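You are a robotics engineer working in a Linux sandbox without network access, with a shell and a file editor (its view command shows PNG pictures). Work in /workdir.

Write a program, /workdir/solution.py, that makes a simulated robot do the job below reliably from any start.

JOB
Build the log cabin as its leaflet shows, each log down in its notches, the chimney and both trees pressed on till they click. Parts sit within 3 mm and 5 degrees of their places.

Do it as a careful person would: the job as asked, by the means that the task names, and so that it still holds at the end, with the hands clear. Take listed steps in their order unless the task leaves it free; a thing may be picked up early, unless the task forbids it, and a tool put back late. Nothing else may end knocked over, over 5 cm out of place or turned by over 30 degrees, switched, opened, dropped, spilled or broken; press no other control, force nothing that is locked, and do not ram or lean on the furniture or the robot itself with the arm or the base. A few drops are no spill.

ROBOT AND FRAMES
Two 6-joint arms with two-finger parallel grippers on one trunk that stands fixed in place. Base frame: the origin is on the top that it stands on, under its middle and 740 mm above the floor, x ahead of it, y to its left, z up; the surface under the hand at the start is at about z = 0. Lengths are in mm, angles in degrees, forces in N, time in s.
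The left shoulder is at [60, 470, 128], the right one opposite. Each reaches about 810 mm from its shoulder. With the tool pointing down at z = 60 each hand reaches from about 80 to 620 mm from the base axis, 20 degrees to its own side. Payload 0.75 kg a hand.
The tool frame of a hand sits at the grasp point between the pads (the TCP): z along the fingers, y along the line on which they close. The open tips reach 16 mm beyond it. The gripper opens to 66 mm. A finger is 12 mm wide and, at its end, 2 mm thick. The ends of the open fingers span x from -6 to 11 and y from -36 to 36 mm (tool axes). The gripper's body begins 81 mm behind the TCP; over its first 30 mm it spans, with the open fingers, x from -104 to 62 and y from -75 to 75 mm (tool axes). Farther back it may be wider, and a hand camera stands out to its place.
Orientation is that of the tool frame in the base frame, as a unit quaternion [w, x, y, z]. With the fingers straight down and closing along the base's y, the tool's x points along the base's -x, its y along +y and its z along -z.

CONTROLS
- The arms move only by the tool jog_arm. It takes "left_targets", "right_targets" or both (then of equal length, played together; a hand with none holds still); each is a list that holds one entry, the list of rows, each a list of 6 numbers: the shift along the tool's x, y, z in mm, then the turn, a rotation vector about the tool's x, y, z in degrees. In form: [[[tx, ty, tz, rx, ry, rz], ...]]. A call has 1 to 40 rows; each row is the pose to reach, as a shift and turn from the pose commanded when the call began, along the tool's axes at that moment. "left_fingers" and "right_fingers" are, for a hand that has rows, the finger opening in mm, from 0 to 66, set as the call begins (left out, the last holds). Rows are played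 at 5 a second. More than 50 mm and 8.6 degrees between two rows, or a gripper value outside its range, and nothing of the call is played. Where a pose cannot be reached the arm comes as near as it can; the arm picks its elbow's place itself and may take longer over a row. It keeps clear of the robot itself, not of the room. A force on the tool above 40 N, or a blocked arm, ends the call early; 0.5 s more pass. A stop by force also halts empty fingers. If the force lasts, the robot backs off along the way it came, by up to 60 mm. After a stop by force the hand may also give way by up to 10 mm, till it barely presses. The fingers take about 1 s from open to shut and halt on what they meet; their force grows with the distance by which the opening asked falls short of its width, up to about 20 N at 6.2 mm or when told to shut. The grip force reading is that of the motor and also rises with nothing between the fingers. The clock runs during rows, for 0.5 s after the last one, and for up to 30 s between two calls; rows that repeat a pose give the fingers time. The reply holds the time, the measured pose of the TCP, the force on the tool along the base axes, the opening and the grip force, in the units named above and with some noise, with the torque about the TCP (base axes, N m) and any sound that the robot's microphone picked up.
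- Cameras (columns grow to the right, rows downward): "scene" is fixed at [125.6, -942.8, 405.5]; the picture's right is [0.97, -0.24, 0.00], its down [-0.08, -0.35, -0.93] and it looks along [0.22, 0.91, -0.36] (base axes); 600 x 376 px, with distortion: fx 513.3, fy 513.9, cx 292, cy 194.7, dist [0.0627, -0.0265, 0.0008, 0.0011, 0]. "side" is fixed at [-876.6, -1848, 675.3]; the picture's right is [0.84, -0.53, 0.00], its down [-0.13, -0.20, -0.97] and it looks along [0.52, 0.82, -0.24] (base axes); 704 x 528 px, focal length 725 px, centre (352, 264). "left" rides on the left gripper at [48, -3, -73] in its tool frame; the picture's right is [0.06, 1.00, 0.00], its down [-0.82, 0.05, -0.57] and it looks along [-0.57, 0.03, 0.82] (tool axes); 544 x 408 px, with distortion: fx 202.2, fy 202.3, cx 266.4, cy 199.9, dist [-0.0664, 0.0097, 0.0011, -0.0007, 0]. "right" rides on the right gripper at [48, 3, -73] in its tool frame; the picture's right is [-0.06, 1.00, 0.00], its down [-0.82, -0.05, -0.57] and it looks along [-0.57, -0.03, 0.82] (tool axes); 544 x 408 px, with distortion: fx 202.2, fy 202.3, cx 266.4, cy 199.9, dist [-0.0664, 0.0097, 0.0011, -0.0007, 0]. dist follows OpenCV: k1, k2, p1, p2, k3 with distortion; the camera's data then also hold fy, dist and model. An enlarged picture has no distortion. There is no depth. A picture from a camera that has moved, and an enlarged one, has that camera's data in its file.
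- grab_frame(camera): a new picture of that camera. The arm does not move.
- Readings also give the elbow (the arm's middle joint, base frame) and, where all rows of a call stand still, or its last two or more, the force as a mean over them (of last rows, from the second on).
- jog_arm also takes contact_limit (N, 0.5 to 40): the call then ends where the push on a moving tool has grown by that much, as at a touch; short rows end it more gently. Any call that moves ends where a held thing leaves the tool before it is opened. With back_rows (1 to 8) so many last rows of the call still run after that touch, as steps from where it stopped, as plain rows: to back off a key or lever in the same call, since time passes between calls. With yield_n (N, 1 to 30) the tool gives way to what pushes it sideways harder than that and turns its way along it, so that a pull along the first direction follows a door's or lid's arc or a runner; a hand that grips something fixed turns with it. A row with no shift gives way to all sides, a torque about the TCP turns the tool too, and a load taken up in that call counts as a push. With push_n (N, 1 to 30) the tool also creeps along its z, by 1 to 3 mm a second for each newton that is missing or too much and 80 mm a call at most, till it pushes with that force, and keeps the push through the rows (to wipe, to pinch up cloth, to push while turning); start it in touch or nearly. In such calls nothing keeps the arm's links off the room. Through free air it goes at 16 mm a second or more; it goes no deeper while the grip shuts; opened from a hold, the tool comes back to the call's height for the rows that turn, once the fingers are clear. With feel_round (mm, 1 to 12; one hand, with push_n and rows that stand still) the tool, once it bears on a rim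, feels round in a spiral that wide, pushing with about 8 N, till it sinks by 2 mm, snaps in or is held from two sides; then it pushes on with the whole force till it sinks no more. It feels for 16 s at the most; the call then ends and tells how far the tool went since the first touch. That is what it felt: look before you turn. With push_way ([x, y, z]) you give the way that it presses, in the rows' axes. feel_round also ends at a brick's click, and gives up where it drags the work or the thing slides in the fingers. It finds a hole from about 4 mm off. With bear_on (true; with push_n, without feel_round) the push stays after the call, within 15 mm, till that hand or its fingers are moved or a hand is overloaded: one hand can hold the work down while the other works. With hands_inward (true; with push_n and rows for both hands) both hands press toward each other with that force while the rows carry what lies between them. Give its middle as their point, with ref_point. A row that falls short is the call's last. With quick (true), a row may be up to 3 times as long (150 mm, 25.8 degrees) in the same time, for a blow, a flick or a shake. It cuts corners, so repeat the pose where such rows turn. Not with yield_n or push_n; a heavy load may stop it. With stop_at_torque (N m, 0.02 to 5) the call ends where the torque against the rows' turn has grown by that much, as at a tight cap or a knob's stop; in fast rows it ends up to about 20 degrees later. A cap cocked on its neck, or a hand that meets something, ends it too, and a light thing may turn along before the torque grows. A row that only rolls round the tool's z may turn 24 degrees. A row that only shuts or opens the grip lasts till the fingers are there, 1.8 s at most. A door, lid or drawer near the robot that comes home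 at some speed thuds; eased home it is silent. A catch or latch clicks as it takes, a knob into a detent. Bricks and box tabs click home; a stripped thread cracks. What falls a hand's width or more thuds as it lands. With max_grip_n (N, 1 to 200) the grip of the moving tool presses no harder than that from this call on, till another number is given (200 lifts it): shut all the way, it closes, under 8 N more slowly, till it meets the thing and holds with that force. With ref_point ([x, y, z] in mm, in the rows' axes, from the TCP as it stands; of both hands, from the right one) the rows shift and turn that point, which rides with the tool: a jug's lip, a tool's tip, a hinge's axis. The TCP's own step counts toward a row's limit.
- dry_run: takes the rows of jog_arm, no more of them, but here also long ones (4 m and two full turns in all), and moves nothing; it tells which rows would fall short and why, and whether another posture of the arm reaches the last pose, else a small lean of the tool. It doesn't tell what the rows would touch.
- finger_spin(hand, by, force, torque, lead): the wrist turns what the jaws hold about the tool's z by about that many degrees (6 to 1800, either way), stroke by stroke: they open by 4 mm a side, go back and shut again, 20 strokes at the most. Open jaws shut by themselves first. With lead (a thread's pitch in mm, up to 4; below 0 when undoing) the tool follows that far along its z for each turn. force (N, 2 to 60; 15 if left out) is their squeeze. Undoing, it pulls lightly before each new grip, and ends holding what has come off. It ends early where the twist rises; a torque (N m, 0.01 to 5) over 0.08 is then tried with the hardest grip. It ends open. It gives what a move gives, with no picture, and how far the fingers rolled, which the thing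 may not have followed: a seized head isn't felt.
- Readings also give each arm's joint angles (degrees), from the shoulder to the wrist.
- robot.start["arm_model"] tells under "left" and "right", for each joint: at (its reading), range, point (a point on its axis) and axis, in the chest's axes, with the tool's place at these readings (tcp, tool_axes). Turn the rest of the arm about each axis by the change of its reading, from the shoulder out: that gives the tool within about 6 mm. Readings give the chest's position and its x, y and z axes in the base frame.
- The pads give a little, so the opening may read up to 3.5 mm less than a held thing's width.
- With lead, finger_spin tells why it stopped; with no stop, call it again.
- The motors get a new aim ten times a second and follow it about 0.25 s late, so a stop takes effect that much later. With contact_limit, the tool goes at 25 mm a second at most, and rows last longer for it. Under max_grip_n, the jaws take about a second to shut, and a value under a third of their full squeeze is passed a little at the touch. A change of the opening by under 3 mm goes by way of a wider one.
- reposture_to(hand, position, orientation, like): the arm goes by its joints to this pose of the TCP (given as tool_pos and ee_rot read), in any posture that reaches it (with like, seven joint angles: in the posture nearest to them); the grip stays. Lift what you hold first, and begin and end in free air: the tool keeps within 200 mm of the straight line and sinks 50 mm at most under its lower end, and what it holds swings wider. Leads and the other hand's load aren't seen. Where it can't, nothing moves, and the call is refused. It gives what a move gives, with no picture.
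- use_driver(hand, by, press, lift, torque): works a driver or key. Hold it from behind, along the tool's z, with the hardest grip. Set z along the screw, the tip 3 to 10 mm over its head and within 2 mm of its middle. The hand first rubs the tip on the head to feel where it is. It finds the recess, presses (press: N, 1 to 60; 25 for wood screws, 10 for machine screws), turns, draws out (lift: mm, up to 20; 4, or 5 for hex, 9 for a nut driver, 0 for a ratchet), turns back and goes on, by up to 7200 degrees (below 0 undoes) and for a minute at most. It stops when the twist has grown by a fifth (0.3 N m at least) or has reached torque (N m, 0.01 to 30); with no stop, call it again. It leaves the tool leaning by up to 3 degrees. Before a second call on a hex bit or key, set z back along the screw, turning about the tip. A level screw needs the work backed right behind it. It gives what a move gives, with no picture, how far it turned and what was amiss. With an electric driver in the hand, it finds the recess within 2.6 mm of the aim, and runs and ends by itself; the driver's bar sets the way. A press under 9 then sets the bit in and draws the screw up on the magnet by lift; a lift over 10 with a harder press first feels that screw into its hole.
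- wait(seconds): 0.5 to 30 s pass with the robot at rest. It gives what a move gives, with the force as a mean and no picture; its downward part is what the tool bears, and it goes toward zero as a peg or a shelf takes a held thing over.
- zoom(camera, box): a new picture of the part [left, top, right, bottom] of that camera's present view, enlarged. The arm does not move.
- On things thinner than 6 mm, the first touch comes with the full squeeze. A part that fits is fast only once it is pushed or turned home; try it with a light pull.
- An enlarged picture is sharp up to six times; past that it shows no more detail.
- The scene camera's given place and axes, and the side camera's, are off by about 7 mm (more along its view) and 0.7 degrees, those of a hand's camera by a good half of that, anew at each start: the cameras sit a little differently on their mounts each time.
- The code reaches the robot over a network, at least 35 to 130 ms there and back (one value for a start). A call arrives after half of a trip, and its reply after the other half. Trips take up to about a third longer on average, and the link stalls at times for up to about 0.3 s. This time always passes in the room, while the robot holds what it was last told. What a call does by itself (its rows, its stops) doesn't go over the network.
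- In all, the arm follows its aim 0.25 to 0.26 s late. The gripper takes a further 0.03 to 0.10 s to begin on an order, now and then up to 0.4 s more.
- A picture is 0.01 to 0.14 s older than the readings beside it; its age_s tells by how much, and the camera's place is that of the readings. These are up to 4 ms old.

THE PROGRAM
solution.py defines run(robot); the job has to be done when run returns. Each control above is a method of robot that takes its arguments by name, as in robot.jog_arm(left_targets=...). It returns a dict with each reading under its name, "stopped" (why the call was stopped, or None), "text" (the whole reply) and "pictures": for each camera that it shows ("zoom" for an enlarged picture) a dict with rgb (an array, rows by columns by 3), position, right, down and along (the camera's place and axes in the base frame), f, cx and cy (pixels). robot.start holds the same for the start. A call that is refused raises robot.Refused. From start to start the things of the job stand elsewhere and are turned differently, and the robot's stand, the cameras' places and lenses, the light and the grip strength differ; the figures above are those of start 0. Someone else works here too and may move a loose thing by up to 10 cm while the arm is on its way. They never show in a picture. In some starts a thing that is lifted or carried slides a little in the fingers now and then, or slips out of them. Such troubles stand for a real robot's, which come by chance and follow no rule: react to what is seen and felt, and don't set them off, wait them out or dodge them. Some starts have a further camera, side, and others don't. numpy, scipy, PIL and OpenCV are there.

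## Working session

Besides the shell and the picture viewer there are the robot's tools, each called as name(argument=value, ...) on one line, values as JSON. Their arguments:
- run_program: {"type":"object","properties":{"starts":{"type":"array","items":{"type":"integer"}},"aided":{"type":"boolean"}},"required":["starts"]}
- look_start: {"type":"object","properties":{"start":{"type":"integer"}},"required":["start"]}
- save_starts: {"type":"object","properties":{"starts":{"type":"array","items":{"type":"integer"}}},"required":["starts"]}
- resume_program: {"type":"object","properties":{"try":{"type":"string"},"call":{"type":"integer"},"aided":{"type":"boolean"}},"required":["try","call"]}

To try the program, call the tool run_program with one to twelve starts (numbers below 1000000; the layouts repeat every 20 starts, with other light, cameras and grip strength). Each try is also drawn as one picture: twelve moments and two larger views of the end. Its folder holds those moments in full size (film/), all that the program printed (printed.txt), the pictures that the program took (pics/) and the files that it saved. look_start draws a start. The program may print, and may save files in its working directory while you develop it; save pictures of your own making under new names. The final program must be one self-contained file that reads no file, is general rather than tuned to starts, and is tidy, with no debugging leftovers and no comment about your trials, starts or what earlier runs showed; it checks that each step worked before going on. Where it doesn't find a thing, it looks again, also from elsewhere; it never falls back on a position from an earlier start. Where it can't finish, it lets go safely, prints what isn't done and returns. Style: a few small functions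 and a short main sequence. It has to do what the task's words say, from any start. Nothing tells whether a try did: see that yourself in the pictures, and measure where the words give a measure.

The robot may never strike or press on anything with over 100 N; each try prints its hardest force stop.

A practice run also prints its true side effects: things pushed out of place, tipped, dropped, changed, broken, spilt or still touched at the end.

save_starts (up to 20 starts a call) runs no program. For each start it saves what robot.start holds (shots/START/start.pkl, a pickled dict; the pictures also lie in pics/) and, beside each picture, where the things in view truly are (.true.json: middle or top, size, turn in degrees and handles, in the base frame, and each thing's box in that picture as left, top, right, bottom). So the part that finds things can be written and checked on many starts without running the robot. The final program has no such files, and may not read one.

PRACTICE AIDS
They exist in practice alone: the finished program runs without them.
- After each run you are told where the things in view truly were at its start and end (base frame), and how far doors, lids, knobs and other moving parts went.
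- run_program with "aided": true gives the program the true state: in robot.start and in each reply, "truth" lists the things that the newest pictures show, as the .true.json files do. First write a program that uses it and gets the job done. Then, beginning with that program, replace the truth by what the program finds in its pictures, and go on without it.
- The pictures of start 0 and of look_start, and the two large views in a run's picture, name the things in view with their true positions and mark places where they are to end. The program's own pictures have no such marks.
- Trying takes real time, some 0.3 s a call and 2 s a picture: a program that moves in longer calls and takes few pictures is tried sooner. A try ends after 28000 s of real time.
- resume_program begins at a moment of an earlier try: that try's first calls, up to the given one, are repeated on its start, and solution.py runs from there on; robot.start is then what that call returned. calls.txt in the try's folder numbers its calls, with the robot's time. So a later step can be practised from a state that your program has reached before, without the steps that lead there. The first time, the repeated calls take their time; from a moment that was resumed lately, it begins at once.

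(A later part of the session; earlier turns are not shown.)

```bash
cd /workdir; cat src/10_geometry.py src/15_parts.py src/20_vision.py
```

```text
from collections import namedtuple
from contextlib import suppress
from functools import cached_property
from itertools import combinations, islice, product
from operator import attrgetter, itemgetter

import cv2
import numpy as np
from scipy.linalg import block_diag
from scipy.spatial import ConvexHull
from scipy.spatial.distance import cdist
from scipy.spatial.transform import Rotation

# ---------------------------------------------------------------- poses (4 x 4, mm and degrees)


def shift(x=0.0, y=0.0, z=0.0):
    T = np.eye(4)
    T[:3, 3] = x, y, z
    return T


def turn(x=0.0, y=0.0, z=0.0):
    T = np.eye(4)
    T[:3, :3] = cv2.Rodrigues(np.radians([x, y, z]))[0]
    return T


def frame(origin, x, y, z):
    T = shift(*origin)
    T[:3, :3] = Rotation.from_matrix(np.column_stack([x, y, z])).as_matrix()
    return T


def motion(v):
    return shift(*v[:3]) @ turn(*v[3:])


def motion_of(T):
    return np.r_[T[:3, 3], Rotation.from_matrix(T[:3, :3]).as_rotvec(degrees=True)]


def between(A, B):
    """Shift and turn that lead from pose A to pose B, in A's axes."""
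    return motion_of(inv(A) @ B)


def apply(T, points):
    return np.asarray(points, float) @ T[:3, :3].T + T[:3, 3]


def unit(v):
    return v / np.maximum(norm(v, axis=-1, keepdims=True), 1e-9)


def yaw_of(T):
    return np.degrees(np.arctan2(T[1, 0], T[0, 0]))


inv, norm, random = np.linalg.inv, np.linalg.norm, np.random.default_rng(0)

# ---------------------------------------------------------------- shapes

TABLE, BOARD, GRASS, LOG, BARK, FIR, BRICK, DOOR, PEG, FINGER = range(10)


class Shape:
    """A union of coloured convex pieces, with sample points along their edges."""

    def __init__(self, pieces, step=3.0):
        self.pieces, samples = [], []
        for colour, corners in pieces:
            corners = np.asarray(corners, float)
            hull = ConvexHull(corners)
            middle = (corners.min(0) + corners.max(0)) / 2
            planes = np.unique(hull.equations.round(4), axis=0)
            self.pieces.append((colour, planes, middle, norm(corners - middle, axis=1).max()))
            for i, j, k in [(i, j, k) for i, row in enumerate(hull.neighbors) for k, j in enumerate(row) if j > i]:
                n1, n2 = hull.equations[i, :3], hull.equations[j, :3]
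                a, b = corners[np.delete(hull.simplices[i], k)]
                count = max(1, round(norm(b - a) / step)) if n1 @ n2 < 0.9999 else 0
                samples += [np.r_[a + (b - a) * (s + 0.5) / count, (b - a) / count, n1, n2, colour]
                            for s in range(count)]
        samples = np.array(samples)
        samples = samples[self.distance(samples[:, :3]) > -0.1]
        self.points, self.steps, self.face1, self.face2 = np.split(samples[:, :12], 4, axis=1)
        self.colours = samples[:, 12].astype(int)
        self.hulls = [np.asarray(corners, float) for _, corners in pieces]
        self.corners = np.vstack(self.hulls)
        cells = np.vstack([self.corners, self.points])
        self.cloud = cells[np.unique((cells / 5).round(), axis=0, return_index=True)[1]]
        self.radius = norm(self.corners, axis=1).max()
        self.colour = pieces[0][0]
        core = (self.points - 2 * unit(self.face1 + self.face2))[self.colours == self.colour]
        self.core, self.middle = random.permutation(core)[:100], core.mean(0)

    def heights(self, pose):
        return apply(pose, self.corners)[:, 2]

    def distance(self, points):
        """About how far the points lie outside the shape; negative inside."""
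        return np.min([(points @ p[:, :3].T + p[:, 3]).max(1) for _, p, _, _ in self.pieces], axis=0)


def box(xs, ys, zs):
    return np.array([(x, y, z) for x in xs for y in ys for z in zs], float)


def beam(xs, half_section):
    """A prism along x whose section is the given (y, z) points and their mirror images."""
    return np.array([(x, s * y, z) for x in xs for y, z in half_section for s in (-1, 1)], float)


def lathe(outline, at=(0, 0, 0), sides=20):
    """A round piece about z from its (radius, z) points."""
    angles = np.arange(sides) * 2 * np.pi / sides
    return np.array([(r * np.cos(a), r * np.sin(a), z) for r, z in outline for a in angles]) + at


# ---------------------------------------------------------------- the kit

UPPER_HALF = [(11, 0), (9.3, 6.6), (4.2, 12)]
LOWER_HALF = [(y, -z) for y, z in UPPER_HALF]
PEG_OUTLINE = [(3, 0), (3, 8.5), (1.8, 10)]
PLATE_TOP, CABIN_Y, DOOR_Y, TREE_X, TREE_Y, CHIMNEY_X, RIDGE_TOP = 18, 20, -38, 75, -78, 50, 64.5


def log_pieces(length, section):
    half = length / 2
    waist = [(y, z) if abs(z) < 6 else (9.45, 6 * np.sign(z)) for y, z in section if abs(z) < 10]
    spans = [(-half, 13.3 - half), (36.7 - half, half - 36.7), (half - 13.3, half)]
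    return [(LOG, beam((-half, half), waist))] + [(LOG, beam(span, section)) for span in spans]


def gable_pieces():
    cheek = np.array([(x, y, z) for x, z in [(8.4, 0), (8.4, 43), (62.5, 5.6), (62.5, 0)] for y in (-9.3, 9.3)])
    plate = [cheek, cheek * [-1, 1, 1], box((-8.4, 8.4), (-9.3, 9.3), (0, 29.4))]
    return log_pieces(125, LOWER_HALF + [(10, 4)]) + [(LOG, corners) for corners in plate]


def base_pieces():
    pieces = [(GRASS, np.vstack([box((a - 110, 110 - a), (b - 100, 100 - b), (c, PLATE_TOP - c))
                                 for a, b, c in [(0, 1.2, 1.2), (1.2, 0, 1.2), (1.2, 1.2, 0)]]))]
    frame = (PLATE_TOP, PLATE_TOP + 7.7)
    for s in (-1, 1):
        sill = shift(60 * s, CABIN_Y, PLATE_TOP) @ turn(z=90)
        pieces += [(LOG, apply(sill, corners)) for _, corners in log_pieces(125, UPPER_HALF)]
        pieces += [(PEG, lathe(PEG_OUTLINE, (TREE_X * s, TREE_Y, PLATE_TOP), 12)),
                   (BARK, box((-20.5, 20.5), (DOOR_Y + 4.9 * s, DOOR_Y + 7.5 * s), frame)),
                   (BARK, box((17.9 * s, 20.5 * s), (DOOR_Y - 7.5, DOOR_Y + 7.5), frame))]
    return pieces


def roof_pieces():
    slope = np.array([(x, y, z) for x in (-89.6, 89.6) for y, z in [(0, 55), (0, 49), (69.7, 6.5), (69.2, 0)]])
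    return [(BARK, slope), (BARK, slope * [1, -1, 1]), (BARK, box((-89.5, 89.5), (-8.7, 8.7), (49.3, RIDGE_TOP))),
            (PEG, lathe(PEG_OUTLINE, (CHIMNEY_X, 0, RIDGE_TOP), 12))]


def tree_pieces():
    tiers = [[(15, 12), (15, 21), (9, 34)], [(12, 34), (6, 47)], [(8.3, 47), (1, 63.6)]]
    return [(FIR, lathe(tier)) for tier in tiers] + [(BARK, lathe([(9, 0), (9, 12)]))]


def pole_pieces():
    return [(BARK, apply(turn(y=90), lathe([(7, -79), (7, 79)])))]


def door_pieces():
    return [(DOOR, box((-17, 17), (-4, 4), (-26, 26))), (PEG, box((-8, 8), (-4.3, 4.3), (6.7, 19)))]


def chimney_pieces():
    return [(BRICK, lathe([(8.9, 0), (8.9, 26)])), (BRICK, lathe([(10.5, 26), (10.5, 29.5)]))]


class Kind:
    """A sort of part.

    alike: the turns that leave it the same; nearly: those that change only a detail.
    grips: frames at which the finger tips may end, coming down along z and closing along y.
    depth: how far it goes down into its place from where it first meets it.
    falls: the turns at which it can lie, other than upright.
    """

    def __init__(self, name, pieces, alike=(), nearly=(), grips=(), depth=0, falls=(), clicks=False):
        self.name, self.shape = name, Shape(pieces, 3 if np.ptp(pieces[0][1]) > 60 else 2)
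        self.alike, self.nearly = [np.eye(4), *alike], [np.eye(4), *nearly]
        self.grips, self.depth, self.clicks = grips, depth, clicks
        self.rests = [shift(z=-self.shape.heights(way).min()) @ way for way in (np.eye(4), *falls)]

    def width(self, hold):
        """How wide it is between the pads of a hand that has this pose on it."""
        probes = box((-1, 3, 8), np.arange(-33, 33, 0.5), (-4, 2, 8, 14))
        inside = probes[self.shape.distance(apply(hold, probes)) < 0.25, 1]
        return inside.max(initial=0) - inside.min(initial=0)


def spots(z, offset, roll=0):
    return [turn(x=a) @ shift(x, 0, z) for a in {roll, -roll} for x in {0, offset, -offset}]


def by_the_foot(y, z):
    """The grip across the lower end of a part that has fallen over, which leaves its top to the other hand."""
    return [shift(0, y, z) @ turn(x=-105) @ turn(z=90)]


SLANTED = spots(-5, 0, 13) + spots(-4, 0, 25) + spots(-3.5, 0, 46) + spots(-3.5, 0, 70) + spots(-3.5, 0, 90)
FLAT = [shift(x * s, -5, z) @ turn(x=-90) @ turn(y=19 * s)  # across a gable that has fallen over
        for x, z in [(10, 15.5), (41, 7)] for s in (1, -1)]
BY_A_CORNER = [shift(3 * s, 0, 10) @ turn(y=45 * s) for s in (1, -1)]  # of a door that stands on its long edge
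HALF_TURN = [turn(z=180)]
FLIPS = [turn(z=180), turn(x=180), turn(y=180)]
SPINS = [turn(z=a) for a in range(15, 360, 15)]
ROLLS = [turn(x=a) for a in (104, 133, 76, 47, 23, 157)]
OVAL = UPPER_HALF + LOWER_HALF
BASE = Kind("base", base_pieces(), nearly=SPINS[5::6])
LONG_LOG = Kind("long log", log_pieces(170, OVAL), FLIPS, grips=spots(-6, 22) + SLANTED, depth=6, falls=ROLLS)
SHORT_LOG = Kind("short log", log_pieces(125, OVAL), FLIPS, grips=spots(-6, 12) + SLANTED, depth=6, falls=ROLLS)
GABLE = Kind("gable", gable_pieces(), HALF_TURN, grips=spots(8, 28) + FLAT, depth=6, falls=[turn(x=90)])
POLE = Kind("ridge pole", pole_pieces(), FLIPS, grips=spots(-4.5, 20) + spots(-3.5, 0, 18) + spots(-3, 0, 36), depth=14)
ROOF = Kind("roof", roof_pieces(), nearly=HALF_TURN, grips=spots(52, 20), depth=8)
PANEL = Kind("door", door_pieces(), HALF_TURN, nearly=[turn(y=180)], depth=8, falls=[turn(x=90), turn(y=90)],
             grips=[shift(0, y, 6) @ turn(z=90) for y in (0, 4, -4)] + BY_A_CORNER + by_the_foot(-3, -12))
CHIMNEY = Kind("chimney", chimney_pieces(), SPINS, depth=10, falls=[turn(x=87)], clicks=True,
               grips=[shift(z=12) @ spin for spin in SPINS[:12]] + by_the_foot(-6, 4))
TREE = Kind("tree", tree_pieces(), SPINS, depth=10, falls=[turn(x=104)], clicks=True,
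            grips=[shift(z=9) @ spin for spin in SPINS[:12]] + by_the_foot(-6, 4))


def layer(kind, z):
    if kind is LONG_LOG:
        return [(kind, shift(0, CABIN_Y + y, z)) for y in (37.5, -37.5)]
    return [(kind, shift(x, CABIN_Y, z) @ turn(z=90)) for x in (-60, 60)]


# The leaflet's steps: each part and its place on the base. The chimney's is on the roof.
LEAFLET = [
    *layer(LONG_LOG, 29.9), *layer(SHORT_LOG, 41.7), *layer(LONG_LOG, 53.5), *layer(SHORT_LOG, 65.4),
    *layer(LONG_LOG, 77.3), *layer(GABLE, 89.3),
    (POLE, shift(0, CABIN_Y, 126)),
    (PANEL, shift(0, DOOR_Y, 44)),
    (ROOF, shift(0, CABIN_Y, 89.3)),
    (CHIMNEY, shift(CHIMNEY_X, 0, RIDGE_TOP)),
    (TREE, shift(-TREE_X, TREE_Y, PLATE_TOP)),
    (TREE, shift(TREE_X, TREE_Y, PLATE_TOP)),
]


# ---------------------------------------------------------------- fitting shapes to pictures

# log(R/G), log(B/G) and log brightness of each colour, and how much these vary within a picture
TINTS = np.array([(0.23, -0.25, 4.80), (0.17, -0.19, 5.00), (-0.17, -0.35, 4.68), (0.38, -0.54, 4.60),
                  (0.25, -0.11, 4.00), (-0.33, -0.37, 4.03), (0.81, -0.14, 4.10), (0.55, -0.12, 4.10),
                  (0.17, -0.26, 4.95), (0.09, -0.02, 3.70)], np.float32)
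TINT_SPREAD = np.array([0.05, 0.06, 0.3], np.float32)


def tint(rgb):
    c = np.log(rgb.astype(np.float32) + 8)
    return np.stack([c[..., 0] - c[..., 1], c[..., 2] - c[..., 1], c.mean(-1)], -1) / TINT_SPREAD


def palette(rgb):
    """The colours' tints under the colour cast that best explains the picture."""
    samples, trials = tint(cv2.blur(rgb, (3, 3))[::10, ::10]).reshape(-1, 3), []
    for cast in product((-2, 0, 2, 4), (-2, 0, 2), (0,)):
        for _ in range(6):
            misses = samples[:, None] - TINTS / TINT_SPREAD - cast
            nearest = norm(misses, axis=2).argmin(1)
            misses = misses[np.arange(len(samples)), nearest]
            weight = 1 / (np.bincount(nearest)[nearest] + 0.05 * len(samples)) * np.where(nearest == FINGER, 0.2, 1)
            fits = weight * np.exp(-0.5 * (misses ** 2).sum(1))
            cast = cast + fits @ misses / (fits.sum() + 1e-9)
        trials.append((fits.sum() - 0.01 * cast @ cast, *cast))
    return (TINTS / TINT_SPREAD + max(trials)[1:]).astype(np.float32)


def hinges(points, axes):
    return np.radians(np.c_[np.cross(points, axes), axes])


class Body:
    """A frame, perhaps with a shape, that rides on its parent."""

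    def __init__(self, shape=None, local=np.eye(4), parent=None):
        self.shape, self.local, self.parent = shape, local, parent

    @property
    def pose(self):
        return self.parent.pose @ self.local if self.parent else self.local

    def put(self, pose, parent=None):
        self.parent, self.local = parent, inv(parent.pose) @ pose if parent else pose

    def pivot(self):
        """The axes about which it is adjusted: those of the hand that holds it, else upright ones at its origin."""
        return self.parent.pose if self.parent and not self.parent.shape else shift(*self.pose[:3, 3])

    def twists(self):
        """For each of its errors, how that shifts the point at the base frame's origin and how it turns."""
        T = self.pivot()
        return np.vstack([np.c_[T[:3, :3].T, np.zeros((3, 3))], hinges(T[:3, 3], T[:3, :3].T)])

    def nudge(self, errors):
        self.put(self.pivot() @ motion(errors) @ inv(self.pivot()) @ self.pose, self.parent)

    def rides_on(self, other):
        return self is other or (self.parent is not None and self.parent.rides_on(other))


def misfit(body, pose):
    """How far the body's corners lie at most beside, and above or below, where they would be at the pose."""
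    off = apply(body.pose, body.shape.corners) - apply(pose, body.shape.corners)
    return norm(off[:, :2], axis=1).max(), max(off[:, 2], key=abs)


class View:
    """A picture, the camera that took it and the grippers that may hide things in it."""

    def __init__(self, picture, camera, grippers, colours):
        self.rgb, self.camera, self.grippers, self.colours = np.float32(picture["rgb"]), camera, grippers, colours
        f = picture["f"]
        self.K = np.array([[f, 0, picture["cx"] - 0.5], [0, picture.get("fy", f), picture["cy"] - 0.5], [0, 0, 1]])
        self.dist = np.array(picture.get("dist", np.zeros(5)), float)
        self.size = np.array(self.rgb.shape[1::-1])

    @property
    def eye(self):
        return self.camera.pose[:3, 3]

    def frozen(self):
        """The view, no longer following the hand that took it."""
        self.camera, *self.grippers = [Body(body.shape, body.pose) for body in [self.camera, *self.grippers]]
        return self

    def project(self, points):
        c = apply(inv(self.camera.pose), points)
        x, y = (c[:, :2] / np.maximum(c[:, 2:], 1e-3)).clip(-3, 3).T
        k1, k2, p1, p2, k3 = self.dist
        r2 = x * x + y * y
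        bend = 1 + r2 * (k1 + r2 * (k2 + r2 * k3))
        bent = np.c_[x * bend + 2 * p1 * x * y + p2 * (r2 + 2 * x * x),
                     y * bend + 2 * p2 * x * y + p1 * (r2 + 2 * y * y)]
        return bent * np.diag(self.K)[:2] + self.K[:2, 2]

    def rays(self, pixels):
        flat = cv2.undistortPoints(np.asarray(pixels, float)[:, None], self.K, self.dist)[:, 0]
        return unit(np.c_[flat, np.ones(len(flat))] @ self.camera.pose[:3, :3].T)

    def contains(self, pixels, margin=4):
        return ((pixels > margin) & (pixels < self.size - 1 - margin)).all(-1)

    def holds(self, body):
        return self.contains(self.project(apply(body.pose, body.shape.core))).all()

    def along(self, pixels, normals, offsets):
        """Colours at the offsets along a line through each pixel."""
        at = pixels[:, None] + normals[:, None] * np.atleast_2d(offsets)[..., None]
        return cv2.remap(self.rgb, at.astype(np.float32), None, cv2.INTER_LINEAR, borderMode=cv2.BORDER_REPLICATE)

    @cached_property
    def likeness(self):
        """For each pixel and colour, from -1 (another colour fits it better) to 1 (none does)."""
        misfit = (self.colours ** 2).sum(1) - 2 * tint(cv2.GaussianBlur(self.rgb, (0, 0), 0.7)) @ self.colours.T
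        best = misfit.min(2, keepdims=True)
        second = np.where(misfit == best, np.inf, misfit).min(2, keepdims=True)
        return np.tanh((np.where(misfit == best, second, best) - misfit) / 4)

    def cells(self, pixels):
        column, row = np.moveaxis(pixels.round().astype(int).clip(0, self.size - 1), -1, 0)
        return row, column


def cast(origin, rays, bodies):
    """Distance, index of the body and colour that each ray meets first."""
    depth, owner = np.full(len(rays), np.inf), np.full(len(rays), -1)
    colours = np.full(len(rays), TABLE)
    for index, body in enumerate(bodies):
        T = body.pose
        start = (origin - T[:3, 3]) @ T[:3, :3]
        near = np.flatnonzero(passes(rays, T[:3, 3] - origin, body.shape.radius))
        local = rays[near] @ T[:3, :3]
        for colour, planes, middle, radius in body.shape.pieces if len(near) else ():
            close = passes(local, middle - start, radius)
            if close.any():
                slope = planes[:, :3] @ local[close].T + 1e-12
                cut = -(planes[:, :3] @ start + planes[:, 3])[:, None] / slope
                enter, leave = np.where(slope < 0, cut, 0).max(0), np.where(slope > 0, cut, np.inf).min(0)
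                hit = (enter > 0) & (enter < leave) & (enter < depth[near[close]])
                which = near[close][hit]
                depth[which], owner[which], colours[which] = enter[hit], index, colour
    return depth, owner, colours


def passes(rays, middle, radius):
    gap = middle @ middle - radius * radius
    return rays @ middle > (np.sqrt(gap) if gap > 0 else -np.inf)


class Outline:
    """The points of the bodies' outlines that should show in a view, and where the picture has such edges."""

    def __init__(self, view, bodies, scenery=()):
        known, eye = list(dict.fromkeys([*bodies, *scenery])), view.eye
        self.view, solids = view, list(dict.fromkeys(known + view.grippers))
        rows = np.vstack([self.rim(body, index, eye) for index, body in enumerate(bodies)])
        rows = rows[view.contains(view.project(rows[:, :3]))]
        points, outward, owner, colour = rows[:, :3], rows[:, 3:6], rows[:, 6], rows[:, 7].astype(int)
        pixels = view.project(points)
        tangents = view.project(points + 0.1 * rows[:, 8:11]) - pixels
        normals = unit(tangents) @ [[0, 1], [-1, 0]]
        scale = ((view.project(points + 0.1 * outward) - pixels) * normals).sum(1) * 10
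        normals, scale = normals * np.sign(scale)[:, None], np.maximum(abs(scale), 1e-3)
        probes = points + outward / scale[:, None] * np.array([-3, -0.5, 0.5, 3.5])[:, None, None]
        depth, met, seen = [a.reshape(4, -1) for a in cast(eye, unit(probes.reshape(-1, 3) - eye), solids)]
        change = (TINTS[seen[2]] - TINTS[colour]) / TINT_SPREAD
        change[colour == FINGER] = 0, -2, 3
        change[(colour == BARK) & (seen[2] == TABLE)] = -1.8, -1.3, 2.7
        change[(colour == LOG) & (seen[2] == TABLE)] = -3.5, 3.7, 0.8
        keep = ((met[1] == owner) & (seen[0] == colour) & (seen[1] == colour) & (seen[2] == seen[3])
                & (met < len(known)).all(0) & (depth[2] > norm(points - eye, axis=1) - 3) & (norm(change, axis=1) > 1.5))
        self.points, self.pixels, self.normals = points[keep], pixels[keep], normals[keep]
        self.gradient, self.change = (outward * scale[:, None])[keep], change[keep]
        self.owner, self.colour = owner[keep].astype(int), colour[keep]
        self.length = np.minimum(norm(tangents[keep], axis=1) * 10, 6)
        self.tolerance = np.hypot(0.75, 0.3 * scale[keep])

    @staticmethod
    def rim(body, index, eye):
        shape, T = body.shape, body.pose
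        sight = shape.points - (eye - T[:3, 3]) @ T[:3, :3]
        on = (sight * shape.face1).sum(1) * (sight * shape.face2).sum(1) < 0
        outward = unit(np.cross(sight[on], shape.steps[on]))
        outward *= np.sign((outward * (shape.face1 + shape.face2)[on]).sum(1))[:, None]
        return np.c_[apply(T, shape.points[on]), outward @ T[:3, :3].T, np.full(on.sum(), index),
                     shape.colours[on], shape.steps[on] @ T[:3, :3].T]

    def search(self, reach):
        """Offsets (pixels) and scores (0 to 1) of the three best matching colour steps within reach of each point."""
        most = int(np.ceil(reach.max()))
        line = tint(self.view.along(self.pixels, self.normals, np.arange(-most - 3, most + 4)))
        step = 0.5 * (line[:, 4:] + line[:, 3:-1] - line[:, 1:-3] - line[:, :-4])
        step[self.colour == FINGER, :, 0] = 0
        size = norm(self.change, axis=1)[:, None]
        ahead = (step * self.change[:, None]).sum(2) / size
        likeness = ahead.clip(0) / np.maximum(norm(step, axis=2), 1e-6)
        score = (np.minimum(ahead / np.minimum(0.6 * size, 3.5), 1).clip(0) ** 2 * likeness ** 2)[:, 1:-1]
        score *= (ahead[:, 1:-1] >= ahead[:, :-2]) & (ahead[:, 1:-1] > ahead[:, 2:])
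        score *= abs(np.arange(-most, most + 1)) < reach[:, None] + 1
        best = np.argsort(-score, axis=1)[:, :3]
        return best - most, np.take_along_axis(score, best, 1)

    def shaded(self):
        """Where a dark part meets ground as dark as itself, so that no edge need show."""
        brightness = tint(self.view.along(self.pixels, self.normals, [3]))[:, 0, 2]
        return np.maximum(brightness, self.view.colours[self.colour, 2]) < self.view.colours[BARK, 2] + 1

    def sharpen(self, offset):
        """Where the colour is an even mix of those on both sides of the step."""
        line = self.view.along(self.pixels, self.normals, offset[:, None] + np.arange(-2.5, 2.6, 0.25))
        mix = (line[:, :3].mean(1) + line[:, -3:].mean(1)) / 2
        inside = ((tint(line) - tint(mix)[:, None]) * self.change[:, None]).sum(2) < 0
        return offset + 0.25 * inside.sum(1) - 2.625


class Belief:
    """How far each frame may be from where it is taken to be, and how these errors hang together."""

    def __init__(self, slacks):
        ends = np.cumsum([len(slack) for slack in slacks.values()])
        self.slots = {frame: slice(end - len(slacks[frame]), end) for frame, end in zip(slacks, ends)}
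        self.covariance = np.diag(np.concatenate(list(slacks.values())) ** 2.0)

    def loosen(self, frame, slack, kept=1):
        """Keep this share of the frame's errors and add new ones."""
        scale, added = np.ones(len(self.covariance)), np.zeros(len(self.covariance))
        scale[self.slots[frame]], added[self.slots[frame]] = kept, np.square(slack)
        self.covariance = self.covariance * np.outer(scale, scale) + np.diag(added)

    def doubt(self, frame):
        return np.sqrt(np.diag(self.covariance)[self.slots[frame]].clip(0))

    def snapshot(self):
        return [(thing, dict(vars(thing))) for thing in (self, *self.slots)]


def restore(snapshot):
    for thing, state in snapshot:
        vars(thing).update(state)


class Fit:
    """Corrects the belief's frames till the bodies' outlines lie on the picture's edges."""

    SWELL = 0.4  # pixels by which blur may make a whole body look larger or smaller

    def __init__(self, view, bodies, belief, scenery=(), reaches=(45, 8, 0)):
        self.view, self.bodies, self.belief = view, bodies, belief
        self.prior = block_diag(belief.covariance, np.eye(len(bodies)) * self.SWELL ** 2)
        self.gone, self.knowledge = np.zeros(len(self.prior)), np.zeros_like(self.prior)
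        self.lengths = self.agreed = np.zeros(len(bodies))
        for reach in reaches:
            outline = Outline(view, bodies, scenery)
            if len(outline.points) > 5:
                self.refine(outline, reach)
        posterior = np.linalg.solve(np.eye(len(self.prior)) + self.prior @ self.knowledge, self.prior)
        belief.covariance = ((posterior + posterior.T) / 2)[:-len(bodies), :-len(bodies)]

    def jacobian(self, outline):
        wrenches, columns = np.c_[outline.gradient, np.cross(outline.points, outline.gradient)], []
        for frame in self.belief.slots:
            carried = np.array([body.rides_on(frame) for body in self.bodies], float) - outline.view.camera.rides_on(frame)
            columns.append(wrenches @ frame.twists().T * carried[outline.owner, None])
        return np.hstack(columns + [np.eye(len(self.bodies))[outline.owner]])

    def refine(self, outline, reach):
        """One round that heeds edges up to about this many pixels off."""
        J = self.jacobian(outline)
        used = np.flatnonzero(J.any(0))
        J, prior, gone = J[:, used], self.prior[np.ix_(used, used)], self.gone[used]
        reaches = np.minimum(3.5 * np.sqrt(((J @ prior) * J).sum(1)), reach)
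        offsets, scores = outline.search(1.5 + np.hypot(reaches, 2 * outline.tolerance))
        if not reach:
            offsets = np.column_stack([outline.sharpen(column) for column in offsets.T])
        offsets = offsets + (J @ gone)[:, None]
        if not gone.any():
            gone = consensus(J, prior, offsets, scores * outline.length[:, None], outline.tolerance + reaches / 20)
        for share in np.geomspace(1, 0.2, 6):
            spread = np.hypot(share * np.minimum(reaches / 3, 5), outline.tolerance)[:, None]
            chance = scores * np.exp(-0.5 * ((offsets - (J @ gone)[:, None]) / spread) ** 2)
            chance *= outline.length[:, None] / 12 / spread ** 2 / (chance.sum(1, keepdims=True) + 0.3)
            knowledge = J.T @ (J * chance.sum(1, keepdims=True))
            pull = np.linalg.solve(np.eye(len(used)) + knowledge @ prior, J.T @ (chance * offsets).sum(1))
            gone = prior @ pull
        agrees = ((abs(offsets - (J @ gone)[:, None]) < 2 * outline.tolerance[:, None]) & (scores > 0.25)).any(1)
        self.lengths, self.agreed = (np.bincount(outline.owner, outline.length * counts, len(self.bodies))
                                     for counts in (agrees | ~outline.shaded(), agrees))
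        step = self.prior[:, used] @ pull - self.gone
        for frame, slot in self.belief.slots.items():
            frame.nudge(step[slot])
        self.gone[:-len(self.bodies)] += step[:-len(self.bodies)]
        self.knowledge = np.zeros_like(self.prior)
        self.knowledge[np.ix_(used, used)] = knowledge
        self.surprise = gone @ pull  #DEV

    def seen(self, *bodies):
        """The length in pixels of these bodies' outlines that should show."""
        return sum(self.lengths[self.bodies.index(body)] for body in bodies)

    def shown(self, *bodies):
        """How much of that lies on edges."""
        return sum(self.agreed[self.bodies.index(body)] for body in bodies)

    def support(self, *bodies):
        return self.shown(*bodies) / max(self.seen(*bodies), 1)

    def doubts(self, body, least):
        """Whether enough of the body should show to tell, and less than this share of it does."""
        return self.seen(body) > 60 and self.support(body) < least


def consensus(J, prior, offsets, scores, tolerance):
    """Of the errors that would explain a few edges picked at random, those that explain the most of the rest."""
    links = J @ prior
    odds = (scores * np.sqrt((links * J).sum(1))[:, None]).ravel() + 1e-9
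    point, edge = np.divmod(random.choice(len(odds), (600, 5), p=odds / odds.sum()), scores.shape[1])
    overlap = links[point] @ J[point].transpose(0, 2, 1) + np.eye(5) * tolerance[point, None] ** 2
    pulls = np.linalg.solve(overlap, offsets[point, edge, None])
    pulls[0] = 0
    guesses, some = (links[point] * pulls).sum(1), slice(None, None, 1 + len(J) // 400)
    misses = (offsets[some] - (guesses @ J[some].T)[..., None]) / tolerance[some, None]
    votes = (scores[some] / (1 + misses ** 2 / 2) ** 2).max(2).mean(1) * len(J) / 12
    return guesses[np.argmax(votes - 0.5 * (pulls[..., 0] * offsets[point, edge]).sum(1))]
```

```bash
cd /workdir; cat src/25_search.py src/30_arm.py
```

```text
# ---------------------------------------------------------------- finding parts

CROSS = cv2.getStructuringElement(cv2.MORPH_CROSS, (3, 3))
LEVEL = np.array([1, 1, 0, 0, 0, 1])  # the shifts and turns that keep a thing flat on the table
FLOOR = 9  # midway between the table and the top of the base plate


def in_work_area(points):
    return (points[..., 0] > 80) & (points[..., 0] < 640) & (abs(points[..., 1]) < 640)


def jiggled(poses, middle, spread):
    """The poses, shifted and turned at random about a point that rides on them."""
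    moves, poses = random.normal(size=(len(poses), 6)) * spread, poses.copy()
    turned = Rotation.from_rotvec(moves[:, 3:], degrees=True).as_matrix() @ poses[:, :3, :3]
    poses[:, :3, 3] += moves[:, :3] + (poses[:, :3, :3] - turned) @ middle
    poses[:, :3, :3] = turned
    return poses


def climb(score, poses, middle, spread, rounds=9):
    """The best scoring pose that ever smaller random steps from the given ones lead to."""
    for scale in np.geomspace(1, 0.04, rounds):
        poses = np.vstack([poses, jiggled(random.choice(poses, 200), middle, np.multiply(spread, scale))])
        poses = poses[np.argsort(-score(poses))[:20]]
    return poses[0]


def moved(points, poses):
    return (points @ poses[:, :3, :3].transpose(0, 2, 1) + poses[:, None, :3, 3]).reshape(-1, 3)


class Patch:
    """A stretch of one colour in a view that no known body accounts for."""

    def __init__(self, view, colour, mask, alike, covered, blind):
        self.view, self.colour = view, colour
        self.rays = view.rays(np.argwhere(mask)[:, ::-1][::1 + mask.sum() // 400])
        self.sight, self.whole = unit(self.rays.mean(0)), not (grown(mask, 3) & blind).any()
        away = cv2.distanceTransform(np.uint8(~(mask | covered)), cv2.DIST_L2, 3)
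        self.evidence = cv2.blur(np.select([mask, alike, covered | blind], [1, 0.5, 0], -1 - away / 4), (3, 3))

    def at_height(self, z):
        return self.view.eye + np.multiply.outer(z - self.view.eye[2], self.sight / min(self.sight[2], -0.01))

    def score(self, shape, poses):
        return self.evidence[self.view.cells(self.view.project(moved(shape.core, poses)))].reshape(len(poses), -1).mean(1)

    def share_on(self, body):
        return np.mean(cast(self.view.eye, self.rays, [body])[1] == 0)


def grown(mask, pixels):
    return cv2.dilate(np.uint8(mask), CROSS, iterations=pixels) > 0


def patches(view, bodies, colours):
    """All that the view shows of these colours apart from the bodies, largest first."""
    grid = np.mgrid[1:view.size[0] + 1:3, 1:view.size[1] + 1:3].T
    known = cast(view.eye, view.rays(grid.reshape(-1, 2)), bodies + view.grippers)[2].reshape(grid.shape[:2])
    known = known.repeat(3, 0).repeat(3, 1)[:view.size[1], :view.size[0]]
    blind = np.pad(grown(known == FINGER, 2)[1:-1, 1:-1], 1, constant_values=True)
    for colour in colours:
        fresh = (view.likeness[..., colour] > 0) & ~grown(known == colour, 2) & ~blind
        count, labels, stats, _ = cv2.connectedComponentsWithStats(cv2.morphologyEx(np.uint8(fresh), cv2.MORPH_OPEN, CROSS))
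        for label in 1 + np.argsort(-stats[1:, cv2.CC_STAT_AREA])[:(stats[1:, cv2.CC_STAT_AREA] > 40).sum()]:
            yield Patch(view, colour, labels == label, fresh, grown(known > GRASS, 2), blind)


def lay(shape, sightings, rest):
    """The pose that best fills the patches. With only one, it is the rest pose shifted and turned on the level."""
    def score(poses):
        return np.mean([patch.score(shape, poses) for patch in sightings], axis=0)

    poses, free = np.array([turn(z=yaw) @ rest for yaw in range(0, 360, 10)]), len(sightings) > 1
    middles = moved(shape.middle[None], poses)
    poses[:, :3, 3] += (crossing(sightings) if free else sightings[0].at_height(middles[:, 2])) - middles
    spread = np.repeat([shape.radius / 8, 8], 3) * (1 if free else LEVEL)
    return climb(score, poses[np.argsort(-score(poses))[:6]], shape.middle, spread, 14 if free else 6)


def crossing(sightings):
    """The point nearest to the lines of sight through the patches' middles."""
    across = [np.eye(3) - np.outer(patch.sight, patch.sight) for patch in sightings]
    return np.linalg.solve(sum(across), sum(A @ patch.view.eye for A, patch in zip(across, sightings)))


# ---------------------------------------------------------------- the arms

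DOWN = turn(y=180)
PAD = 6  # the middle of the pads lies this far beyond the TCP
WRIST, REACH = (0, 0, -200), 586
MAST = np.linspace((0, 0, 40), (-280, 0, 500), 10)
ELBOW_ROOM, SIDE_ROOM = 545, 612  # for the arm's axis and the hand's corners; farther out there may be a wall
FINGER_TIP = np.vstack([box((-1.4, 7.9), (0, 1.5), (15.4,)), box((-12.4, 16.6), (2.3, 17), (-22.6,))])
FINGER_ROOT = np.vstack([box((-14, 18), (0.5, 18), (-20,)), box((-24, 29), (0.5, 24), (-34,)),
                         box((-28, 29), (0.5, 24), (-55,)), box((-22, 22), (0.5, 28), (-81,))])
PALM = [box((-26, 30), (-75, 75), (-115, -79)), box((-110, 36), (-30, 30), (-200, -90)),
        box((36, 66), (-20, 20), (-98, -64))]


class Interrupted(Exception):
    """A step did not go as planned and has to be taken up again."""


class Arm(Body):
    """One arm. Its pose is the true one of the hand; its moves allow for the sag and friction of the joints."""

    def __init__(self, robot, side):
        super().__init__()
        self.robot, self.side, self.sign = robot, side, 1 if side == "left" else -1
        model, chest = robot.start["arm_model"][side], np.array(robot.start["chest position"])
        self.used = used = norm(model["axis"], axis=1) > 0.5
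        self.zero, self.limits = np.array(model["at"])[used], np.array(model["range"])[used]
        self.points, self.axes = np.array(model["point"])[used] + chest, unit(np.array(model["axis"])[used])
        self.home = frame(model["tcp"] + chest, *model["tool_axes"])
        picture = robot.start["pictures"][side]
        mount = frame(*(picture[key] for key in ("position", "right", "down", "along")))
        self.camera = Body(None, inv(self.tool(robot.start)) @ mount, self)
        self.colours = palette(picture["rgb"])
        self.tips = [Body(Shape([(FINGER, FINGER_TIP * [1, s, 1])], 1.5), parent=self) for s in (-1, 1)]
        self.roots = [Body(Shape([(FINGER, FINGER_ROOT * [1, s, 1])], 10), parent=self) for s in (-1, 1)]
        self.palm = Body(Shape([(FINGER, corners) for corners in PALM], 15), parent=self)
        self.other = self.load = self.origin = None
        self.clicked, self.failures = False, 0
        self.mishaps = []  # the joint angles at which a step has failed
        self.readings = self.last_seen = self.zero  # the joint angles as read, now and at the last picture
        self.bias = np.zeros((2, 6))  # true angles less those read: a steady share, and one that changes with posture
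        self.heading = np.zeros(6)  # the way each joint last turned
        self.read(robot.start)
        self.command = self.readings + self.play(self.readings)[0]  # the angles that the motors aim at

    @property
    def angles(self):
        return self.readings + self.bias.sum(0)

    @property
    def gripper(self):
        return [body for body in (*self.tips, *self.roots, self.palm, self.load) if body]

    def twists(self):
        return np.tile(hinges(*self.chain(self.angles)[1:]), (2, 1))

    def nudge(self, errors):
        self.bias = self.bias + np.reshape(errors, (2, 6))
        self.local = self.chain(self.angles)[0]

    def tool(self, reply):
        T = shift(*reply[self.side + "_tool_pos"])
        T[:3, :3] = Rotation.from_quat(np.roll(reply[self.side + "_ee_rot"], -1)).as_matrix()
        return T

    def chain(self, angles):
        """The tool's pose and the joints' points and axes at these angles."""
        T, points, axes = np.eye(4), [], []
        for point, axis, change in zip(self.points, self.axes, angles - self.zero):
            points.append(apply(T, point))
            axes.append(T[:3, :3] @ axis)
            joint = turn(*axis * change)
            joint[:3, 3] = point - joint[:3, :3] @ point
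            T = T @ joint
        return T @ self.home, np.array(points), np.array(axes)

    def solve(self, pose, angles):
        for _ in range(30):
            T, points, axes = self.chain(angles)
            miss = np.r_[pose[:3, 3] - T[:3, 3], motion_of(pose @ inv(T))[3:]]
            if abs(miss).max() < 0.005:
                break
            step = np.linalg.solve(np.c_[np.radians(np.cross(axes, T[:3, 3] - points)), axes].T, miss)
            angles = angles + step * min(1, 25 / abs(step).max())
        return angles

    def stretch(self, pose):
        return norm(apply(pose, WRIST) - self.points[1])

    def raised(self, pose, height):
        """The pose moved up to at least this height, and drawn in as far as the arm's length asks."""
        pose = shift(z=max(height - pose[2, 3], 0)) @ pose
        x, y, z = apply(pose, WRIST) - self.points[1]
        excess = max(1 - np.sqrt(max(REACH ** 2 - z ** 2, 1e4)) / np.hypot(x, y), 0)
        return shift(-x * excess, -y * excess) @ pose

    def posture(self, pose):
        """Joint angles that reach the pose well within the joints' ranges, or None."""
        if not 170 < self.stretch(pose) < REACH + 1 or pose[2, 2] > -0.4:
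            return None
        x, y, _ = apply(pose, WRIST) - self.points[0]
        bearing = np.degrees(np.arctan2(y, x))
        roll = (yaw_of(pose @ turn(z=90)) - 90 - bearing + 180) % 360 - 180
        angles = self.solve(pose, np.array([-self.sign * bearing, 0, 100, 0, 70, self.sign * roll]))
        angles[5] = (angles[5] + 180) % 360 - 180
        inside = (angles > self.limits[:, 0] + 8).all() and (angles < self.limits[:, 1] - 8).all()
        reached, limb = abs(between(self.chain(angles)[0], pose)).max() < 0.1, self.limb(angles)
        clear = (abs(limb[0, 1]) < ELBOW_ROOM and abs(apply(pose, self.palm.shape.corners)[:, 1]).max() < SIDE_ROOM
                 and cdist(limb, MAST).min() > 135)
        return angles if inside and reached and clear and angles[4] > 15 and angles[2] > 25 else None

    def limb(self, angles):
        """Points along the arm from the elbow to the TCP."""
        pose, points, _ = self.chain(angles)
        wrist = apply(pose, WRIST)
        return np.vstack([np.linspace(points[2], wrist, 5), np.linspace(wrist, pose[:3, 3], 4)[1:]])

    def crowds(self, angles):
        """Whether the arm at these angles would be too near the other."""
        return cdist(self.limb(angles), self.other.limb(self.other.angles)).min() < 170

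    def read(self, reply):
        self.readings = self.solve(self.tool(reply), np.array(reply[self.side + "_joint angles"])[self.used])
        self.local = self.chain(self.angles)[0]
        self.spread(reply[self.side + "_width"])

    def spread(self, width):
        self.width = width
        for finger, s in zip(self.tips + self.roots, (-1, 1, -1, 1)):
            finger.local = shift(y=s * width / 2)

    def view(self, picture):
        return View(picture, self.camera, self.gripper + self.other.gripper, self.colours)

    def picture(self, body=None, margin=60):
        """A new view, enlarged round the body if one is given."""
        if body is None:
            return self.view(self.robot.grab_frame(camera=self.side)["pictures"][self.side])
        wide, target = self.view(self.robot.start["pictures"][self.side]), apply(body.pose, body.shape.middle)
        half = wide.size / wide.size[0] * np.clip(wide.K[0, 0] * (margin + body.shape.radius) / norm(target - wide.eye), 50, 240)
        middle = wide.project([target])[0].clip(half, wide.size - half)
        reply = self.robot.zoom(camera=self.side, box=[int(edge) for edge in (*middle - half, *middle + half)])
        return self.view(reply["pictures"]["zoom"])

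    def play(self, angles):
        """The middle and half the width of each joint's dead band, as command less reading."""
        _, points, axes = self.chain(angles)
        lever = np.cross(axes[1], points[1] - points[2])[2] / 1000
        return (np.array([0, -0.6 - 3.3 * lever, -0.27, 0, 0, 0]),
                np.array([0.15, max(0.8 + 1.6 * lever, 0.5), 0.39, 0.2, 0.34, 0.17]))

    def row(self, angles, heading):
        """The row that brings joints that turn this way to these true angles."""
        sag, half = self.play(angles)
        aim = angles - self.bias.sum(0) + sag + heading * half
        return between(self.chain(self.command)[0], self.chain(aim)[0])

    def follow(self, path, fingers=None, trust=0.0):
        """Go through a list of true joint angles, one a row.

        trust is the share of what the move falls short by that later moves make up for; 0 if it may end in touch.
        """
        for goals in np.array_split(path, 1 + len(path) // 26):
            rows = []
            still = abs(goals - self.angles).max(0) < 0.08
            for before, goal in zip([self.angles, *goals], goals):
                self.heading = np.where(still | (goal == before), self.heading, np.sign(goal - before))
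                rows = rows or [self.row(self.angles, np.where(still, 1, 0.8) * self.heading)]
                row = self.row(goal, self.heading)
                too_far = norm((row - rows[-1])[:3]) > 48 or norm((row - rows[-1])[3:]) > 8.3
                rows += [(rows[-1] + row) / 2, row] if too_far else [row]
            self.jog(rows + rows[-1:], fingers)
        self.command = self.command - trust * (path[-1] - self.angles)

    def jog(self, rows, fingers=None, **options):
        if fingers is not None:
            options[self.side + "_fingers"] = float(np.clip(fingers, 0, 66))
        aim = self.chain(self.command)[0] @ motion(rows[-1])
        try:
            reply = self.robot.jog_arm(**{self.side + "_targets": [np.asarray(rows, float).tolist()]}, **options)
        except self.robot.Refused as refusal:
            raise Interrupted(refusal) from None
        self.read(reply)
        self.other.read(reply)
        self.command = self.solve(aim, self.readings)
        self.clicked |= any(line.startswith("heard") and ("snap" in line or "click" in line) for line in reply["text"].splitlines())
        fell_short = "out of reach" in reply["text"]
        for arm in [self, self.other] if reply["stopped"] else [self] if fell_short or "push_n" in options else []:
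            arm.command = arm.readings
        if (reply["stopped"] or fell_short) and "push_n" not in options:
            raise Interrupted(reply["stopped"] or "the arm fell short")
        return reply

    def reaches(self, pose, width):
        """Whether the hand keeps clear of the arm's own foot at this pose and opening."""
        if not self.cramped(pose):
            return True
        if abs(self.width - width) > 1:
            self.grip(width)
        nearer = shift(*3 * unit((self.points[0] - pose[:3, 3]) * [1, 1, 0])) @ pose
        rows = [self.row(self.solve(shift(z=z) @ nearer, self.posture(pose)), 0).tolist() for z in (60, -3)]
        return "short" not in self.robot.dry_run(**{self.side + "_targets": [rows]})["text"]

    def cramped(self, pose):
        return bool(norm(pose[:2, 3] - self.points[0, :2]) < 185)

    def grip(self, width):
        self.jog(np.zeros((1, 6)), width)

    def paced(self, corners, step):
        """Rows along a list of joint angles, at most step mm apart and slower at both ends."""
        fine = np.vstack([np.linspace(a, b, 2 + int(abs(b - a).max() / 4))[:-1] for a, b in zip(corners, corners[1:])]
                         + [corners[-1]])
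        poses = [self.chain(angles)[0] for angles in fine]
        moves = np.array([between(a, b) for a, b in zip(poses, poses[1:])])
        gone = np.r_[0, np.maximum(norm(moves[:, :3], axis=1) / step, norm(moves[:, 3:], axis=1) / 6).cumsum()]
        ramp = np.arange(1, int(gone[-1] + min(gone[-1], 2)) + 2)
        marks = np.minimum(np.minimum(ramp, ramp[::-1]), 3).cumsum()
        return np.column_stack([np.interp(marks / marks[-1] * gone[-1], gone, column) for column in fine.T])

    def line(self, start, end):
        """Joint angles along the straight way from one set of angles to a pose."""
        origin, corners = self.chain(start)[0], [start]
        way = between(origin, end)
        for share in np.linspace(0, 1, 2 + int(norm(way[:3]) / 8))[1:]:
            corners.append(self.solve(origin @ motion(way * share), corners[-1]))
        return corners

    def move(self, pose, fingers=None, step=15, trust=0.0):
        self.follow(self.paced(self.line(self.angles, pose), step), fingers, trust)

    def backed_off(self, pose, distance):
        """The pose drawn back upward by this much, without sweeping the fingers sideways."""
        across = pose[:3, 1]
        return self.raised(shift(*distance * unit([0, 0, 1] - across[2] * across)) @ pose, 0)

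    def rise(self, height):
        if self.load:
            return self.move(self.raised(self.pose, self.pose[2, 3] + height))
        first = self.line(self.angles, self.backed_off(self.pose, 24))
        self.follow(self.paced(first + self.line(first[-1], self.backed_off(self.pose, height)), 15))

    def is_at(self, pose, within):
        body = self.load or self.tips[0]
        aside, above = misfit(body, pose @ body.local)
        return aside < within and abs(above) < 1 + within

    def settle(self, pose, within, tries=3):
        """Come down to the pose, each joint always from the same side, till the readings show the hand there."""
        for _ in range(tries):
            if not self.is_at(pose, within):
                goal = self.solve(pose, self.angles)
                top = self.solve(shift(z=6) @ pose, goal)
                back = top - np.where(abs(goal - top) > 0.12, np.sign(goal - top), 1) * [0.2, 0, 0.3, 0.4, 0.3, 0.5]
                self.follow([back, back, (back + top) / 2, top, (top + goal) / 2, goal], trust=0.7)
                dev('  settle', pose[:3, 3] - self.pose[:3, 3], norm(between(self.pose, pose)[3:]))  #DEV
```

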